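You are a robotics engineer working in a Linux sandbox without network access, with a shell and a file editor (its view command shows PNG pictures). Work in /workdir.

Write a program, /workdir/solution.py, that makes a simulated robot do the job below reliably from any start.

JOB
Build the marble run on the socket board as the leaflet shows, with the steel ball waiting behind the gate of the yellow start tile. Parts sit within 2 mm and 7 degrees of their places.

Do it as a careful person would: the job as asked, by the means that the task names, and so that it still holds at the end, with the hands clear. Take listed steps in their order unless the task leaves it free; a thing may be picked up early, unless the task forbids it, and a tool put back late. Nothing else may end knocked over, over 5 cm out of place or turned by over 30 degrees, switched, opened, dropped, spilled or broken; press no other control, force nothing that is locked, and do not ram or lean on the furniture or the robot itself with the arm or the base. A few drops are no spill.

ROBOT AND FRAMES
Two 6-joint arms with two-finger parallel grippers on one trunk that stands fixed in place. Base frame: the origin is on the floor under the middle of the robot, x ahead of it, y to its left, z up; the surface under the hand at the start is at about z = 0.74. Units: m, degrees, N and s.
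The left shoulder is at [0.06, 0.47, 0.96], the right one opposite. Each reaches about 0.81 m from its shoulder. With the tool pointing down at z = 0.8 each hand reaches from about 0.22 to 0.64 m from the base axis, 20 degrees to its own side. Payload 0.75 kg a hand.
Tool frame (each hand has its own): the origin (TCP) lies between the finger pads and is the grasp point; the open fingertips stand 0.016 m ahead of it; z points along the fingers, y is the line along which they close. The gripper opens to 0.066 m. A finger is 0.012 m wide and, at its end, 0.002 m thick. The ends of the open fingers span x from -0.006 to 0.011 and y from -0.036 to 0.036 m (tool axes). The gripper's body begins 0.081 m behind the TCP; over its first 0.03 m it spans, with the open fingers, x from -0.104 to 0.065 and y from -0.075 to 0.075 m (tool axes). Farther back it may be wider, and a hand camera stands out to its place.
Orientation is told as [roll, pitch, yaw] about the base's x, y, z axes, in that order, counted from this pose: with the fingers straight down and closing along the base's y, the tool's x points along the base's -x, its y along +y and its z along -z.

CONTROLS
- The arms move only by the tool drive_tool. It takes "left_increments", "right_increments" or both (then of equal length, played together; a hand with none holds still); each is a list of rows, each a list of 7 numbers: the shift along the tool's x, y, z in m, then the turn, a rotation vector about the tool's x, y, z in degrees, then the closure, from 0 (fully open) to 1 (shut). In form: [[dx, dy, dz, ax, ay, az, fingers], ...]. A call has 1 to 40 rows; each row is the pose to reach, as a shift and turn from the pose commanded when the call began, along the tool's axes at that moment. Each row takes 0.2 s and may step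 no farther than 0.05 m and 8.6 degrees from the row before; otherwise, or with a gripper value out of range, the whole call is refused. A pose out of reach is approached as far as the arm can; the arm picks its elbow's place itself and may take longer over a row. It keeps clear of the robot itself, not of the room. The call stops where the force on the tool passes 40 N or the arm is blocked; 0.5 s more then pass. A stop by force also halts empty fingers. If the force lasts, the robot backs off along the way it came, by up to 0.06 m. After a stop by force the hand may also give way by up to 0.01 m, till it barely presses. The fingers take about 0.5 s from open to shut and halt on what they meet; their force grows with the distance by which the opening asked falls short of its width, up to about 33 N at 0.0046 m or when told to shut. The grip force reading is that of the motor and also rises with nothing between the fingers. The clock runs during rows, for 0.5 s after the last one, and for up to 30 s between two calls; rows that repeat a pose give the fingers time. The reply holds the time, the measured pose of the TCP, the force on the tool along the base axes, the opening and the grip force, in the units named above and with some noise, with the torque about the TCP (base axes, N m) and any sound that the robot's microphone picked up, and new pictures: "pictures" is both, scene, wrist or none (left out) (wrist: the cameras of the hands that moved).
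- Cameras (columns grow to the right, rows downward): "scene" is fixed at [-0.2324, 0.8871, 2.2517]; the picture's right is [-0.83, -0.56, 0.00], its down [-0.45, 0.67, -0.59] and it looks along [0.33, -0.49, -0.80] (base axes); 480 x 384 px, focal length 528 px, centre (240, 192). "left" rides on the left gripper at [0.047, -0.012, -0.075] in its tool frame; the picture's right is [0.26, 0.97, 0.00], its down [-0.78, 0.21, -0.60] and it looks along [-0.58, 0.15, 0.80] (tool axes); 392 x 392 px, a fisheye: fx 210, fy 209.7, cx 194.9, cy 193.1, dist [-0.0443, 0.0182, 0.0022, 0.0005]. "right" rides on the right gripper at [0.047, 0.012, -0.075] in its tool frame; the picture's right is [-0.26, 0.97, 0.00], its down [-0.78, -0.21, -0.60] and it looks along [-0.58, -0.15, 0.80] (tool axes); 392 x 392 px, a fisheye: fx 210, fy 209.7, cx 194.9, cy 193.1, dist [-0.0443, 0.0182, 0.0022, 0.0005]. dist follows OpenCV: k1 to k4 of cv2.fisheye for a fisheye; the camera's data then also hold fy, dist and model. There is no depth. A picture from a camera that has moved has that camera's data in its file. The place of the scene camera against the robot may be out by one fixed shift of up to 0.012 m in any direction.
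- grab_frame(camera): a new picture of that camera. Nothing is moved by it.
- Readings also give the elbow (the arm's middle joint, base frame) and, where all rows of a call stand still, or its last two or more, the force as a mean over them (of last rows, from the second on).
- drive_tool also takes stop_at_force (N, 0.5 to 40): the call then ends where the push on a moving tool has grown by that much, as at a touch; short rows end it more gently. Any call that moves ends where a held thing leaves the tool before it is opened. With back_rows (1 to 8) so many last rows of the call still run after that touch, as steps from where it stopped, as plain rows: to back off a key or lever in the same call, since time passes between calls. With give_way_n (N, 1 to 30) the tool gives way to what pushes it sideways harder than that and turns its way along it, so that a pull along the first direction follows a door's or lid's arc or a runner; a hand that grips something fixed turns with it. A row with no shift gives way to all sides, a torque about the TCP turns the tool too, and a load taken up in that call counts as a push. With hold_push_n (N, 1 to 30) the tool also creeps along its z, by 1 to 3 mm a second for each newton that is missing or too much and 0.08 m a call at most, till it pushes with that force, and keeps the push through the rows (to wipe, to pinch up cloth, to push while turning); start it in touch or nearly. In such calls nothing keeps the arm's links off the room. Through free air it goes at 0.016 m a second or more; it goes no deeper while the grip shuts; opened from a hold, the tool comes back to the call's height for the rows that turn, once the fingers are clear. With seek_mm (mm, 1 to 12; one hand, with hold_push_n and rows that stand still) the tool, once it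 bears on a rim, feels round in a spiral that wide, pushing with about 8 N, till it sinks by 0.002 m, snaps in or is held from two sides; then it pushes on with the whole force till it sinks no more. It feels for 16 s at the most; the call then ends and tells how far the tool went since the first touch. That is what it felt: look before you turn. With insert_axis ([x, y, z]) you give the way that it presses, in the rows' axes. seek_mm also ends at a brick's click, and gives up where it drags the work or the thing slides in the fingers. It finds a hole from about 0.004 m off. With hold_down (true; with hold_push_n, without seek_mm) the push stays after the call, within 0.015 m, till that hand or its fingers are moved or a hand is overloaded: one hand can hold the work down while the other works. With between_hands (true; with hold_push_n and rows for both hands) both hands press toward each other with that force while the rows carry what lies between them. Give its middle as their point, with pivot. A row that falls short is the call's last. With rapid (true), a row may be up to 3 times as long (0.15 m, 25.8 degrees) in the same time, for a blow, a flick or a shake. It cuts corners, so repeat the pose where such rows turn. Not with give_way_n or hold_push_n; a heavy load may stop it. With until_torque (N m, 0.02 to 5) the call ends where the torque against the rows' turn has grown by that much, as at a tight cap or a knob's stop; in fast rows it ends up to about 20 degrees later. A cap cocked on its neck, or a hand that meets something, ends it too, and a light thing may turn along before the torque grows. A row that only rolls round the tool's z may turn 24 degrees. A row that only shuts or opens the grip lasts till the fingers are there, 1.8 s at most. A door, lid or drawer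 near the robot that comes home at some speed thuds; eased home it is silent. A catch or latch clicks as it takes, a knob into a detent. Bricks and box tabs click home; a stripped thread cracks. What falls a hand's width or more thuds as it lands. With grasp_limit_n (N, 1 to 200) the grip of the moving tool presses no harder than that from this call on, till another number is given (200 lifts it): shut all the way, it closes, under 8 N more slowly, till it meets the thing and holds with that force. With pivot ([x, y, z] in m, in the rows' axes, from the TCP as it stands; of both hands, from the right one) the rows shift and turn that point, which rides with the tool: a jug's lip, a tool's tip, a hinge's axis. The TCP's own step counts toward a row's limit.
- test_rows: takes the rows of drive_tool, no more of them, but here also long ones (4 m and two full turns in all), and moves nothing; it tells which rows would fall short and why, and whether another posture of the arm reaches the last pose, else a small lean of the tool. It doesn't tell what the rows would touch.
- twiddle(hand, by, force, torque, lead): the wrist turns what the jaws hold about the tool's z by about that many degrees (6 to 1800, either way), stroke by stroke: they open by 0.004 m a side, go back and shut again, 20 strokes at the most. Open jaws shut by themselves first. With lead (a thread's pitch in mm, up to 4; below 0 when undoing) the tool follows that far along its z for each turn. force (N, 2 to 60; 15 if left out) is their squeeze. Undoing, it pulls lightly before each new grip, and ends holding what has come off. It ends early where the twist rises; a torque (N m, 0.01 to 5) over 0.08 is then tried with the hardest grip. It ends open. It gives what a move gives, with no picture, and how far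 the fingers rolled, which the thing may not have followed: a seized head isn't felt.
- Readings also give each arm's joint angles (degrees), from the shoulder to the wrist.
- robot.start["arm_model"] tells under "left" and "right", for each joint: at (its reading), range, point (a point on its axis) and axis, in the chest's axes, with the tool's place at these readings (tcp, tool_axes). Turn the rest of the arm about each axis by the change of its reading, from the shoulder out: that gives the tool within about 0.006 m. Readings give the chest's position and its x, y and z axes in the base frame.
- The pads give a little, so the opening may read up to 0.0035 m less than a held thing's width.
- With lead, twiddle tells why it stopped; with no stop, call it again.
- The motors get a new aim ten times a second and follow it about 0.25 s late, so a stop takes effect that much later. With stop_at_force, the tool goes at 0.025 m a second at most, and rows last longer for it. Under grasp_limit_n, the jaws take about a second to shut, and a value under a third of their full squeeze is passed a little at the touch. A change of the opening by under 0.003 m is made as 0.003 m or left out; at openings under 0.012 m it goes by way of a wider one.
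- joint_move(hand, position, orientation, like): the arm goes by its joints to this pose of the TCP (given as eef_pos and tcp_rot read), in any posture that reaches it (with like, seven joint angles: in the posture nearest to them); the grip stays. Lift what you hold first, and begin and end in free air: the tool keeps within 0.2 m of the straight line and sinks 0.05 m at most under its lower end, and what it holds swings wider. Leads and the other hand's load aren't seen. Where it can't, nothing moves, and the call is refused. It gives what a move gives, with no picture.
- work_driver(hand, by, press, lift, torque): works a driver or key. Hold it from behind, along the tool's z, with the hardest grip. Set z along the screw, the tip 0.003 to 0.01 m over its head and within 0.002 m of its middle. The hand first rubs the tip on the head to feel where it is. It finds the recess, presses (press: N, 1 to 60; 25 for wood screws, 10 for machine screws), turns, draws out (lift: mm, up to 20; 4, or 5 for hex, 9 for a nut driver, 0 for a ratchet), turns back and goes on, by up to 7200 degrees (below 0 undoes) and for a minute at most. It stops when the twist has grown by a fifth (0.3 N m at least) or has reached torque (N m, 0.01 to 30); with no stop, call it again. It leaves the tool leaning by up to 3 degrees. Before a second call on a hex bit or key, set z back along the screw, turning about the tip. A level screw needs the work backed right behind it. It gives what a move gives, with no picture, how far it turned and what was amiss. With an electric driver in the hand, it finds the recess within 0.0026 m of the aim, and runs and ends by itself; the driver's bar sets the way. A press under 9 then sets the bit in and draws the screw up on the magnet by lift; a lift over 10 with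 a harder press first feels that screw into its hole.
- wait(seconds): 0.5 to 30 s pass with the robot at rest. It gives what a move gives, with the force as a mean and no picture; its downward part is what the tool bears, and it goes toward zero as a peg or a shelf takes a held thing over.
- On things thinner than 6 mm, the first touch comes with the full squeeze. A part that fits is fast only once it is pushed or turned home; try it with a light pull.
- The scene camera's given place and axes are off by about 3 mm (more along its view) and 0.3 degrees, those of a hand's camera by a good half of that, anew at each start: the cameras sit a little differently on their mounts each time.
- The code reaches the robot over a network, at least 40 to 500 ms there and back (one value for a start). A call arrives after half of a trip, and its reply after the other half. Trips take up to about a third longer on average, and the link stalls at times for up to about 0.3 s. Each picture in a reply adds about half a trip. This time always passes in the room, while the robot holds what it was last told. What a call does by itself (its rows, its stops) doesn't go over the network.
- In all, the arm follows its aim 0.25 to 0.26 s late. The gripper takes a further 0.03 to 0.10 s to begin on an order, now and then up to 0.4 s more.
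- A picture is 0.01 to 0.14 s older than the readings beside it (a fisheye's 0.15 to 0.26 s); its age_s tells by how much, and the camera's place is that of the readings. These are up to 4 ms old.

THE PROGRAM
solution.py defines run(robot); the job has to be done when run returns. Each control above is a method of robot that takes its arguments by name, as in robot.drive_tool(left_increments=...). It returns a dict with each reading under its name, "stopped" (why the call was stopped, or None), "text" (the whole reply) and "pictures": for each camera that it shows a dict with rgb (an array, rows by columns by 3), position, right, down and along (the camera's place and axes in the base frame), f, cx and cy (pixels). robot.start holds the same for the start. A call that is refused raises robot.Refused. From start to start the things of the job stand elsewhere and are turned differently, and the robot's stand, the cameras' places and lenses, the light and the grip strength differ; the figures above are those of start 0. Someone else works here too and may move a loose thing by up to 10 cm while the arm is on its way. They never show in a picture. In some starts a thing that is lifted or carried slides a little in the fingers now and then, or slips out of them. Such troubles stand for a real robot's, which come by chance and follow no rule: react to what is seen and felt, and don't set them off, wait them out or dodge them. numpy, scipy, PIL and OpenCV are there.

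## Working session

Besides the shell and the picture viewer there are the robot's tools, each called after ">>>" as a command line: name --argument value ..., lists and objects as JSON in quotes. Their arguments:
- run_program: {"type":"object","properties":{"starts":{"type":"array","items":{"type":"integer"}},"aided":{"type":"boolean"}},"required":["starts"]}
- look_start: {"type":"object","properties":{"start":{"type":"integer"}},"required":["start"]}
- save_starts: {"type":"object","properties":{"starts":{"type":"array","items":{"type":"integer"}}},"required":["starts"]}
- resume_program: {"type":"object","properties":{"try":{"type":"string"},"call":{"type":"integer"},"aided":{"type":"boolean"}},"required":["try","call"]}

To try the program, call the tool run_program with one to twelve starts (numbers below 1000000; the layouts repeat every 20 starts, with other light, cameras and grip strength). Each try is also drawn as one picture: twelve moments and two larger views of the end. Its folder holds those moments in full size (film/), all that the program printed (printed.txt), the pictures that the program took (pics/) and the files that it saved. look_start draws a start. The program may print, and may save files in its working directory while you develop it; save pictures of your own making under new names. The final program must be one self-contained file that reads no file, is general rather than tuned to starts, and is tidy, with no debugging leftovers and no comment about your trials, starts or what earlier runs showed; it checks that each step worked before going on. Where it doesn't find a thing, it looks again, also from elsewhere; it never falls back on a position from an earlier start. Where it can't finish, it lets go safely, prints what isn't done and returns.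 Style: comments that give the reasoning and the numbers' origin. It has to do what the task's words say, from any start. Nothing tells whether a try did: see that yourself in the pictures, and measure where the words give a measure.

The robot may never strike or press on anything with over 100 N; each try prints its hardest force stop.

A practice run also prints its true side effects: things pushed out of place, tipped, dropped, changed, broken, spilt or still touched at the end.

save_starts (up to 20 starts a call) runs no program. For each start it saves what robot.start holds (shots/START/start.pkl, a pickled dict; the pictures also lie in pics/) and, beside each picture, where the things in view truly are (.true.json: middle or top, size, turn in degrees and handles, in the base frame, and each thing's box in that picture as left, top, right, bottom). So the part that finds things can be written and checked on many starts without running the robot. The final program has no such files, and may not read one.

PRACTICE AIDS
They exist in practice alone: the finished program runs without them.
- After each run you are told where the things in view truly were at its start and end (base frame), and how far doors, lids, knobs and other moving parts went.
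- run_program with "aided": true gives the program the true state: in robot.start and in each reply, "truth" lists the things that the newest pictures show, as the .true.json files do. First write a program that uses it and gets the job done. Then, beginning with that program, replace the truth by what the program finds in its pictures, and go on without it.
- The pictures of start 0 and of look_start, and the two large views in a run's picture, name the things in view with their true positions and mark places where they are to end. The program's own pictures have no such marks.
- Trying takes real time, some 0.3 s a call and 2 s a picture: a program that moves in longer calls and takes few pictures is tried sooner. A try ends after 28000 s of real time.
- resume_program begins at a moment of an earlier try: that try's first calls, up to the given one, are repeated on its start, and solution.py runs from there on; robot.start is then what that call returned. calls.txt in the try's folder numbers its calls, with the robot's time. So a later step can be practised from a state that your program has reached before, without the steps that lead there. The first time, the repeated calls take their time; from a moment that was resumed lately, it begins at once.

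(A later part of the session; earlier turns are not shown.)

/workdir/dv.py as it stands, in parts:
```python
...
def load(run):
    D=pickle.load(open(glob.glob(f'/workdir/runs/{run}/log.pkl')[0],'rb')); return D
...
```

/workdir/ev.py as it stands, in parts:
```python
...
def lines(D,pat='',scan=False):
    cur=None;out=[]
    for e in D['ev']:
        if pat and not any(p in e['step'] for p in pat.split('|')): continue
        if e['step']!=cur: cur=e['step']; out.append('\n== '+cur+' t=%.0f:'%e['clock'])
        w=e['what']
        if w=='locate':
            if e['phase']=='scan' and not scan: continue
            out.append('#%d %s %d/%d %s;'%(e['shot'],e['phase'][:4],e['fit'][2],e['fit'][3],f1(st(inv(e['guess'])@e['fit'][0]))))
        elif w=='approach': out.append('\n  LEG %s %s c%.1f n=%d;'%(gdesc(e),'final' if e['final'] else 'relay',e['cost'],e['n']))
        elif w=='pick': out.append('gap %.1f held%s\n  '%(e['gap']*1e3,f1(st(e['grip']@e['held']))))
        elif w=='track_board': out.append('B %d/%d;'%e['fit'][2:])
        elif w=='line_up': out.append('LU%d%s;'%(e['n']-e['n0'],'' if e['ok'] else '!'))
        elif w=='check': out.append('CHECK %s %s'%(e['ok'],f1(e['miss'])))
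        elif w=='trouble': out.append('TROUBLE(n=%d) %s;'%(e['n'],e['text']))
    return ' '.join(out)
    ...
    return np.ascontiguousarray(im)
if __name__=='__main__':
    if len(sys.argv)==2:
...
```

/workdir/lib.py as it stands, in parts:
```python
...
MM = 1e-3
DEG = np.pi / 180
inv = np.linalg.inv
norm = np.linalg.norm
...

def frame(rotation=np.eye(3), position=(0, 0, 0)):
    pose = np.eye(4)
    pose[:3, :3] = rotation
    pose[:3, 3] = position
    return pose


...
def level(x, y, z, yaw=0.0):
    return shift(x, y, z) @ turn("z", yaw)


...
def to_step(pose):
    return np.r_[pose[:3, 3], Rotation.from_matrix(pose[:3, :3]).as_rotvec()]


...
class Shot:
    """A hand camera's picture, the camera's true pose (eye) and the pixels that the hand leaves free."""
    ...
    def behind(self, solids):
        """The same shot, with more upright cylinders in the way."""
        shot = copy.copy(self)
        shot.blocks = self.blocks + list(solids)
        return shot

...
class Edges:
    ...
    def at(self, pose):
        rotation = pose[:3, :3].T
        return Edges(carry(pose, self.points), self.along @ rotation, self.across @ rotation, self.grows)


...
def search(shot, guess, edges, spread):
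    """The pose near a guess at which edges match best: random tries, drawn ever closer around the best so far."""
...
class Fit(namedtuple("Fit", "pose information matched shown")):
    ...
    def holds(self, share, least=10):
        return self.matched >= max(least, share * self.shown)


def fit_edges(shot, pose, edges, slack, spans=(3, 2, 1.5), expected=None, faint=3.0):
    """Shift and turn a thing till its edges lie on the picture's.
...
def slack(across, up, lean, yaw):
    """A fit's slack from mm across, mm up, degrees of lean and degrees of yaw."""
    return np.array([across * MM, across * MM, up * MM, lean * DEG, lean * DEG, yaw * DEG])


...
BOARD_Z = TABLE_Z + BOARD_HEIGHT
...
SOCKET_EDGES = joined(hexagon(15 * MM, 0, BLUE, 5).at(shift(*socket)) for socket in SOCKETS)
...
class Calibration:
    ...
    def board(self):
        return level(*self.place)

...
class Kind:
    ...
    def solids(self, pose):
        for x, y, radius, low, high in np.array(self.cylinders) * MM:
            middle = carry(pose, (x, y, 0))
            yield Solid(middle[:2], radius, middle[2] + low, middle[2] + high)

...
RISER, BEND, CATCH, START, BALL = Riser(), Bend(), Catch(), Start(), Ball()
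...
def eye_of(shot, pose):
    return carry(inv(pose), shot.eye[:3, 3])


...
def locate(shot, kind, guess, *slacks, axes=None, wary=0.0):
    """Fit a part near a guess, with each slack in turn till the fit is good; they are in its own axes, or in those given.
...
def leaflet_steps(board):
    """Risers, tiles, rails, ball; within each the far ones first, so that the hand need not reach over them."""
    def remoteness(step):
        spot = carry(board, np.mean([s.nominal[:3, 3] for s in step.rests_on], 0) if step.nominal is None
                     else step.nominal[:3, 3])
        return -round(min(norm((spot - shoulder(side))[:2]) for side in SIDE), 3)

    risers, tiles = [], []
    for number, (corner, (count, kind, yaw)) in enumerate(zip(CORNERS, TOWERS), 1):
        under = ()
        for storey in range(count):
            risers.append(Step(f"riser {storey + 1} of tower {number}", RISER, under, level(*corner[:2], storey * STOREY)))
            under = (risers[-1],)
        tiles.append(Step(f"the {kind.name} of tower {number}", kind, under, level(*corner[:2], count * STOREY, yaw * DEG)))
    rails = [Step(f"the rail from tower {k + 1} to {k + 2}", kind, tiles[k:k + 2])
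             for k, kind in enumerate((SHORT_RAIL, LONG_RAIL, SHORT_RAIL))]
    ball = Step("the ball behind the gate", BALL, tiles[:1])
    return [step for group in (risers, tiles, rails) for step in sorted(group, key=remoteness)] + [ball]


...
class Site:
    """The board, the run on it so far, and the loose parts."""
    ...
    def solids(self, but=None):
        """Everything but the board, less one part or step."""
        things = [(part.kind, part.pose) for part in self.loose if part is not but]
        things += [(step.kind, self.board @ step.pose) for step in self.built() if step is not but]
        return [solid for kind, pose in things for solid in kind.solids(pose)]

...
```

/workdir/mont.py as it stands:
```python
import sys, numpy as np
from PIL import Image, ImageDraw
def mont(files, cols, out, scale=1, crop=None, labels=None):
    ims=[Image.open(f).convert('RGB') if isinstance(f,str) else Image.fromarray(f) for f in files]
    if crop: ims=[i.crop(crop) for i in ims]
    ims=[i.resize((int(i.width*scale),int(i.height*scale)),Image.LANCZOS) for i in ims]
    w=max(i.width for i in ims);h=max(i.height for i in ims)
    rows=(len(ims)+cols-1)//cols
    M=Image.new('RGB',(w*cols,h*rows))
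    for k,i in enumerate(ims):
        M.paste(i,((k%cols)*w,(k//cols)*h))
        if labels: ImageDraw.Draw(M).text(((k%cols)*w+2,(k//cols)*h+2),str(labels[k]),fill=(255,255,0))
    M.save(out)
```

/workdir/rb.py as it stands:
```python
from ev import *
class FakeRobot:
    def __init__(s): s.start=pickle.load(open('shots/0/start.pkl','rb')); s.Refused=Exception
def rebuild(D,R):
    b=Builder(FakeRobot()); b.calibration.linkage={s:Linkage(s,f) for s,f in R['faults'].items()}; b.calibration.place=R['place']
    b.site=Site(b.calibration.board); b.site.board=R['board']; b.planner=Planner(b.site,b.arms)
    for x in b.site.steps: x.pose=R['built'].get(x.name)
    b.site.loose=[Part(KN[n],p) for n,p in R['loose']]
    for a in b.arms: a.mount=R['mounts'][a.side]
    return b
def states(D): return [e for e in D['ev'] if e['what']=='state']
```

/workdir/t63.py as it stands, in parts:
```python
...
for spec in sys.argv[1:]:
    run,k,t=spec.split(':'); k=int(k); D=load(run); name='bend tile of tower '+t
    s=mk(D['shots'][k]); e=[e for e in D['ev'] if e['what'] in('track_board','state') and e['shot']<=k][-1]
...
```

View /workdir/v/a.png

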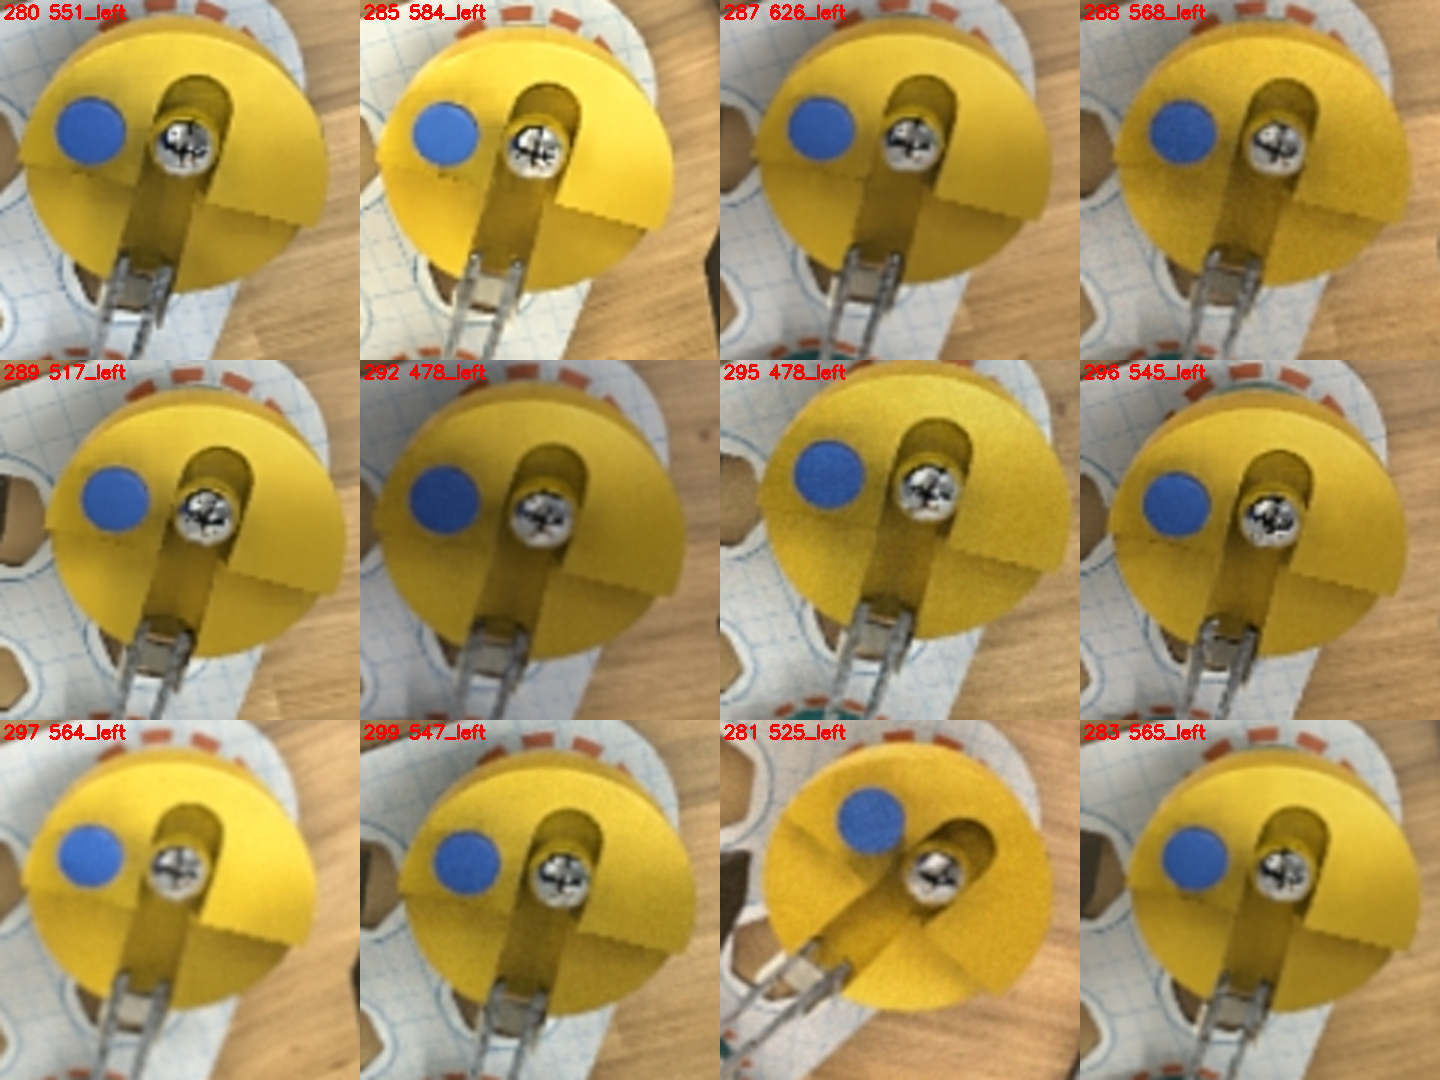

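View /workdir/v/b.png

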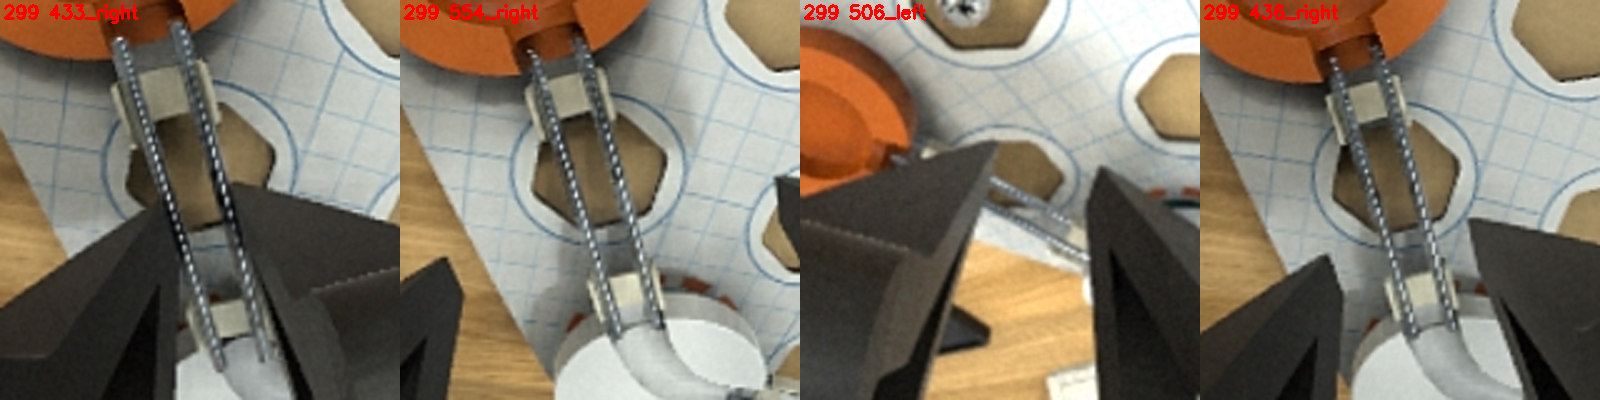

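```bash
cd /workdir && export OMP_NUM_THREADS=1 OPENBLAS_NUM_THREADS=1 && cat t58.py; cat dv.py | head -40; cat > fin2.py <<'E'
# fine measure of each part against the leaflet's place, from a clean try's last pictures
import sys, glob, json
from lib import *
def pic(f):
    d=json.load(open(f)); d['rgb']=cv2.imread(f[:-4]+'png')[...,::-1]
    R=Rotation.from_matrix(np.array([d['right'],d['down'],d['along']]).T).as_matrix()
    return d,frame(R,d['position'])
def st(M): s=to_step(M); return np.r_[s[:3]/MM,s[3:]/DEG]
def f1(a): return '['+' '.join('%.1f'%x for x in np.ravel(a))+']'
def measure(run,last=9):
    files=sorted(glob.glob(f'runs/{run}/pics/*.json'),key=lambda f:int(f.split('/')[-1].split('_')[0]))[-last:]
    res={}
    for f in files:
        d,eye=pic(f); side=f.split('_')[-1][:-5]
        yield f,side,d,eye
if __name__=='__main__':
    run=sys.argv[1]; bx,by,byaw=map(float,sys.argv[2:5]); board=level(bx*MM,by*MM,BOARD_Z,byaw*DEG)
    site=Site(board)
    for s in site.steps: s.pose=s.seat()
    for f,side,d,eye in measure(run,int(sys.argv[5]) if len(sys.argv)>5 else 9):
        shot=Shot(d,eye); dark=cv2.dilate(np.uint8(cv2.GaussianBlur(shot.rgb,(0,0),3).max(-1)<75),np.ones((7,7),np.uint8)); shot.free[dark>0]=0
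        site.board=board
        # the read camera is some degrees out: search its turn first
        B=inv(eye)@board; E=SOCKET_EDGES.at(B); cam=Shot(d,np.eye(4)); cam.free=shot.free
        best=None
        for seed in range(1):
            P=search(cam,np.eye(4),E,np.array([4*MM]*3+[3*DEG]*3))
            shot.eye=eye@inv(P)
            fit=fit_edges(shot.behind(site.solids()),board,SOCKET_EDGES,slack(10,10,4,4),(10,7,5,3,2,1.5))
        shot.eye=board@inv(fit.pose)@shot.eye
        out=[]
        if fit.holds(0.75,50):
          for s in site.steps:
            if s.kind in(RISER,BALL): continue
            seat=board@s.pose
            if norm(eye_of(shot,seat))>0.19: continue
            g=locate(shot.behind(site.solids(s)),s.kind,seat,s.kind.play)
            if g.holds(0.75,30): out.append('%s %d/%d %s'%(s.name.replace('the ','').replace('from tower ','').replace(' tile of tower',''),g.matched,g.shown,f1(st(inv(seat)@g.pose))))
        print(f.split('/')[-1],'B %d/%d'%fit[2:],' | '.join(out))
E
python3 fin2.py 045_start299 461 24 -92 12
```

```text
# final miss of each part from its nominal place, by the program's own last look
from rb import *
import glob
S=Site(level(0.5,0,0.756,-90*DEG)); nom={}
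for x in S.steps: x.pose=x.nominal if x.nominal is not None else x.seat(); nom[x.name]=(x.kind,x.pose)
short=lambda n:n.replace('riser ','r').replace(' of tower ','/').replace('the ','').replace('rail from tower ','R').replace(' to ','').replace(' tile','').replace('white ','').replace('orange ','').replace('yellow ','').replace(' behind gate','')
rows=[]
for r in sorted(sum([glob.glob(f'runs/{p}*') for p in sys.argv[1].split(',')],[])):
    D=load(r[5:]); e=[e for e in D['ev'] if e['what']=='finish'][-1]
    for n,p in e['built'].items():
        k,q=nom[n]
        if k is BALL: continue
        m=to_step(inv(k.turned_like(q,p))@p); rows.append((short(n),r[5:],m[0]/MM,m[1]/MM,m[5]/DEG))
for n in sorted({r[0] for r in rows}):
    v=[r for r in rows if r[0]==n]; a=np.array([r[2:] for r in v]); d=np.hypot(a[:,0],a[:,1]); o=np.argsort(-d)[:3]
    print('%-9s mean %s sd %s max yaw %.1f worst'%(n,np.round(a.mean(0),2),np.round(a.std(0),2),np.abs(a[:,2]).max()),' '.join('%.1f(%s %.1f %.1f %.1f)'%(d[i],v[i][1][-3:],*a[i]) for i in o))
from lib import *
import pickle, json, glob, sys
from mont import mont
np.set_printoptions(precision=2,suppress=True,linewidth=200)
def draw(shot,items=(),S=2,mask=False,gamma=1):
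    rgb=255*(np.clip(shot.rgb,0,255)/255)**gamma
    if mask: rgb=np.where(shot.free[...,None]>0,rgb,rgb*0.5+[60,0,60])
    img=np.ascontiguousarray(cv2.resize(rgb.astype(np.uint8),None,fx=S,fy=S,interpolation=cv2.INTER_CUBIC))
    for P,col in items:
        for p in shot.pixels(np.atleast_2d(P)):
            if np.all(np.isfinite(p)) and np.abs(p).max()<2000: cv2.circle(img,(int(((p[0]+.5)*S-.5)*8),int(((p[1]+.5)*S-.5)*8)),7,col,-1,cv2.LINE_AA,3)
    return img
def plan(shot,pose,reach,cell=0.15e-3,grid=0.005,gamma=1,gain=1):
    ticks=np.arange(-round(reach/cell),round(reach/cell)+1)*cell; x,y=np.meshgrid(ticks,-ticks)
    img=shot.sample(shot.pixels(carry(pose,np.dstack([x,y,0*x]))),how=cv2.INTER_CUBIC)
    img=np.ascontiguousarray((255*np.clip(img*gain/255,0,1)**gamma).astype(np.uint8)); c=len(ticks)//2
    if grid:
        n=int(reach/grid)
        for i in range(-n,n+1):
            for j in range(-n,n+1): cv2.circle(img,(c+int(round(i*grid/cell)),c+int(round(j*grid/cell))),1,(255,0,0) if i==0 or j==0 else (255,0,255),-1)
    return img
def overlay(img,shot,pose,reach,P,col=(0,255,0)):
    d=np.atleast_2d(P)-shot.eye[:3,3]; I=inv(pose); e=carry(I,shot.eye[:3,3]); d=d@I[:3,:3].T; q=e-d*(e[2]/d[:,2:])
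    c=img.shape[0]//2; cell=reach/c
    for p in q: cv2.circle(img,(int((c+p[0]/cell)*8),int((c-p[1]/cell)*8)),8,col,-1,cv2.LINE_AA,3)
    return img
def st(M): s=to_step(M); return np.r_[s[:3]/MM,s[3:]/DEG]
def truth0(i):
    return json.load(open(f'/workdir/shots/{i%20}/pics/000_scene.true.json'))['things']
def load(run):
    D=pickle.load(open(glob.glob(f'/workdir/runs/{run}/log.pkl')[0],'rb')); return D
def mk(e,D=None):
    p={**e['pic'],'rgb':cv2.imdecode(np.frombuffer(e['png'],np.uint8),1)}
    tool=e['tool'] if D is None else Linkage(e['side'],D['cal']['faults'][e['side']]).tool(e['q'])
    s=Shot(p,tool@e['mount']); mask_hand(s,tool,e['gap']); s.tool=tool; s.tag=e['tag']; s.n=e['n']; s.gap=e['gap']; s.side=e['side']; return s
515_left.json B 175/177 orange catch 4 34/35 [0.4 1.1 -0.3 1.3 0.4 3.0]
517_left.json B 104/104 yellow start 1 76/85 [-0.4 -0.6 -0.1 0.3 0.1 0.7] | rail 1 to 2 58/62 [-0.1 -0.2 0.2 0.7 0.3 0.5]
521_left.json B 105/105 yellow start 1 51/54 [-0.2 -0.5 -0.2 -0.2 -0.3 0.4]
524_left.json B 102/102 yellow start 1 81/95 [-0.8 -0.4 -0.3 0.1 0.1 0.3] | rail 1 to 2 52/60 [-0.5 -0.3 0.5 0.9 -0.3 0.1]
529_right.json B 115/117 white bend 3 80/82 [-0.8 -0.2 1.0 -0.2 0.0 1.2]
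534_left.json B 160/169 white bend 2 87/87 [0.2 -0.2 1.2 0.1 -0.4 -0.5] | rail 2 to 3 72/88 [-0.2 -0.4 0.4 -0.2 0.0 -0.6] | rail 1 to 2 52/68 [-0.1 0.6 1.4 2.5 -1.2 0.7]
540_right.json B 44/44 
545_left.json B 92/96 yellow start 1 91/94 [-1.0 -0.3 0.3 0.2 0.2 0.3] | rail 1 to 2 48/60 [-0.1 0.1 0.2 0.3 0.7 0.3]
547_left.json B 87/93 yellow start 1 89/100 [-0.9 -0.3 -0.4 0.3 0.3 0.3]
549_left.json B 122/124 white bend 2 77/88 [-0.2 0.0 0.7 -0.2 -0.1 -0.3] | yellow start 1 74/75 [-0.6 -0.4 0.2 -0.5 1.0 0.3] | rail 1 to 2 60/68 [0.0 0.1 0.1 -2.1 -0.5 0.1]
554_right.json B 124/127 white bend 3 90/90 [-1.0 -0.0 0.8 -0.0 -0.3 1.2] | orange catch 4 57/57 [0.1 -0.3 0.0 -0.5 0.5 0.6] | rail 3 to 4 54/60 [-1.0 0.2 0.6 0.2 3.0 -1.0]
560_left.json B 229/237 white bend 3 85/85 [-0.2 0.3 0.7 -0.2 -0.0 1.1] | white bend 2 86/88 [-0.9 -0.2 0.7 -0.1 0.2 -0.5] | rail 2 to 3 81/96 [-0.1 -0.3 1.0 0.8 0.1 -0.4] | rail 3 to 4 54/60 [-1.3 0.4 0.4 0.5 0.4 -1.7] | rail 1 to 2 46/60 [0.2 -0.1 0.4 -0.7 -0.2 0.8]
```

```bash
cd /workdir && grep -n -v -E "s (drive_tool|grab_frame|wait|joint_move)$" runs/045_start287/calls.txt | head; python3 - <<'E'
import glob,cv2,numpy as np,json
files=sorted(glob.glob('runs/045_start287/pics/*.png'),key=lambda f:int(f.split('/')[-1].split('_')[0]))
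print(len(files)); 
for i,f in enumerate(files):
    if 85<i<135:
        d=json.load(open(f[:-3]+'json')); print(i,f.split('/')[-1],np.round(d['position'],2),end=' | ')
ims=[]
for i in range(92,124):
    im=cv2.resize(cv2.imread(files[i]),(240,240),interpolation=cv2.INTER_AREA); cv2.putText(im,'%d %s'%(i,files[i].split('/')[-1][:-4]),(3,14),0,0.5,(0,0,255),1); ims.append(im)
cv2.imwrite('v/a.png',np.vstack([np.hstack(ims[k:k+8]) for k in range(0,32,8)]))
E
```

```text
157
86 333_right.png [ 0.53 -0.29  0.97] | 87 335_right.png [ 0.43 -0.49  0.97] | 88 337_right.png [ 0.23 -0.29  0.97] | 89 342_left.png [ 0.29 -0.01  0.85] | 90 349_left.png [0.29 0.   0.85] | 91 351_left.png [0.5  0.15 0.89] | 92 355_left.png [0.5  0.15 0.87] | 93 360_left.png [0.5  0.15 0.87] | 94 364_left.png [0.5  0.14 0.89] | 95 369_right.png [ 0.3  -0.23  0.86] | 96 374_right.png [ 0.31 -0.23  0.86] | 97 376_right.png [ 0.41 -0.1   0.88] | 98 380_right.png [ 0.41 -0.1   0.86] | 99 383_right.png [ 0.41 -0.1   0.88] | 100 386_right.png [ 0.3  -0.32  0.87] | 101 393_right.png [ 0.31 -0.32  0.86] | 102 395_right.png [ 0.32 -0.03  0.86] | 103 405_left.png [ 0.31 -0.02  0.85] | 104 412_left.png [ 0.3  -0.02  0.85] | 105 414_left.png [0.43 0.23 0.9 ] | 106 418_left.png [0.43 0.24 0.89] | 107 422_left.png [0.43 0.23 0.89] | 108 425_left.png [0.43 0.23 0.91] | 109 431_right.png [ 0.54 -0.3   0.88] | 110 440_right.png [ 0.35 -0.09  1.  ] | 111 444_left.png [0.42 0.2  0.91] | 112 450_right.png [ 0.47 -0.09  0.87] | 113 455_left.png [0.5  0.15 0.89] | 114 460_right.png [ 0.48 -0.09  0.87] | 115 464_right.png [ 0.32 -0.29  0.97] | 116 466_right.png [ 0.5  -0.29  0.97] | 117 468_right.png [ 0.54 -0.3   0.87] | 118 473_right.png [ 0.54 -0.3   0.87] | 119 475_right.png [ 0.55 -0.    0.9 ] | 120 480_right.png [ 0.55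 -0.01  0.88] | 121 483_right.png [ 0.55 -0.01  0.88] | 122 485_right.png [ 0.55 -0.01  0.88] | 123 488_right.png [ 0.54 -0.    0.9 ] | 124 490_right.png [ 0.53 -0.21  0.86] | 125 496_right.png [ 0.53 -0.21  0.86] | 126 498_right.png [ 0.45 -0.1   0.87] | 127 503_right.png [ 0.45 -0.1   0.86] | 128 507_right.png [ 0.45 -0.1   0.85] | 129 510_right.png [ 0.45 -0.1   0.88] | 130 512_right.png [ 0.49 -0.37  0.87] | 131 518_right.png [ 0.49 -0.37  0.87] | 132 520_right.png [0.39 0.03 0.86] | 133 530_left.png [0.32 0.   0.85] | 134 537_left.png [0.32 0.   0.85] | 
```

View /workdir/v/a.png

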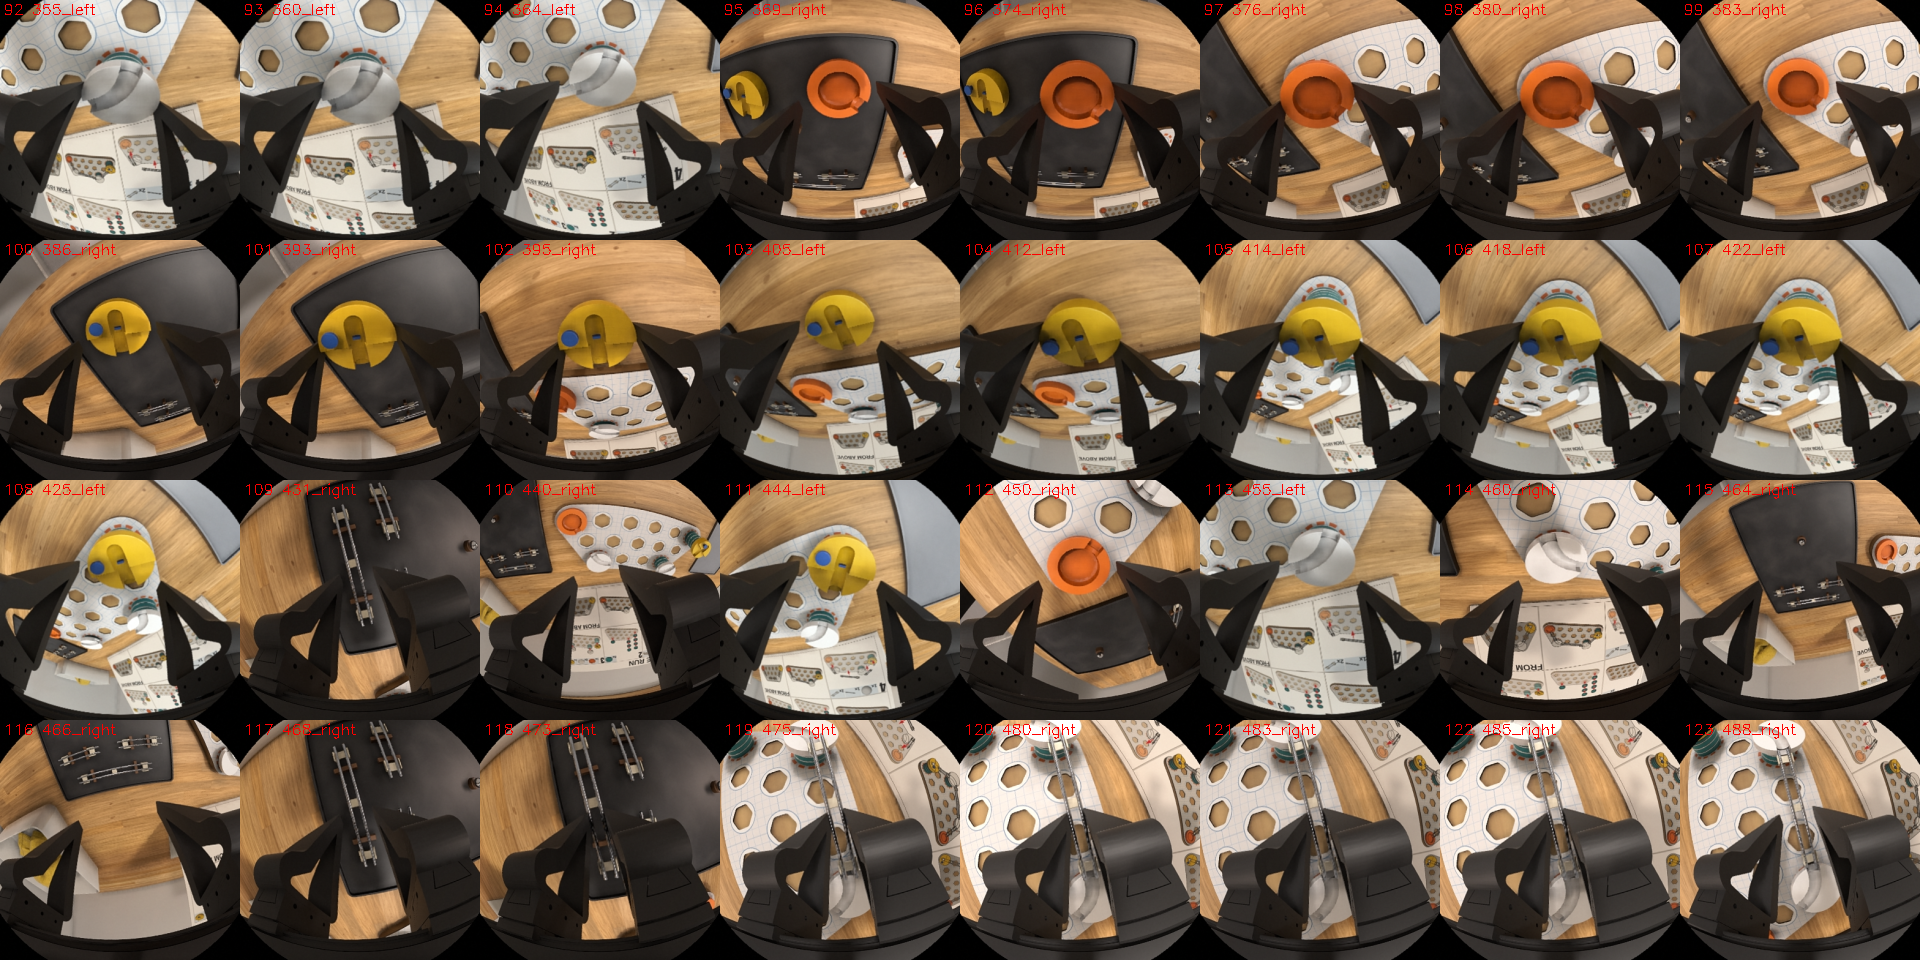

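```bash
cd /workdir && python3 - <<'E'
import glob,cv2,numpy as np,json
files=sorted(glob.glob('runs/045_start287/pics/*.png'),key=lambda f:int(f.split('/')[-1].split('_')[0]))
ims=[]
for i in range(68,92):
    im=cv2.resize(cv2.imread(files[i]),(240,240),interpolation=cv2.INTER_AREA); cv2.putText(im,'%d %s'%(i,files[i].split('/')[-1][:-4]),(3,14),0,0.5,(0,0,255),1); ims.append(im)
cv2.imwrite('v/a.png',np.vstack([np.hstack(ims[k:k+8]) for k in range(0,24,8)]))
E
```

```text
(no output)
```

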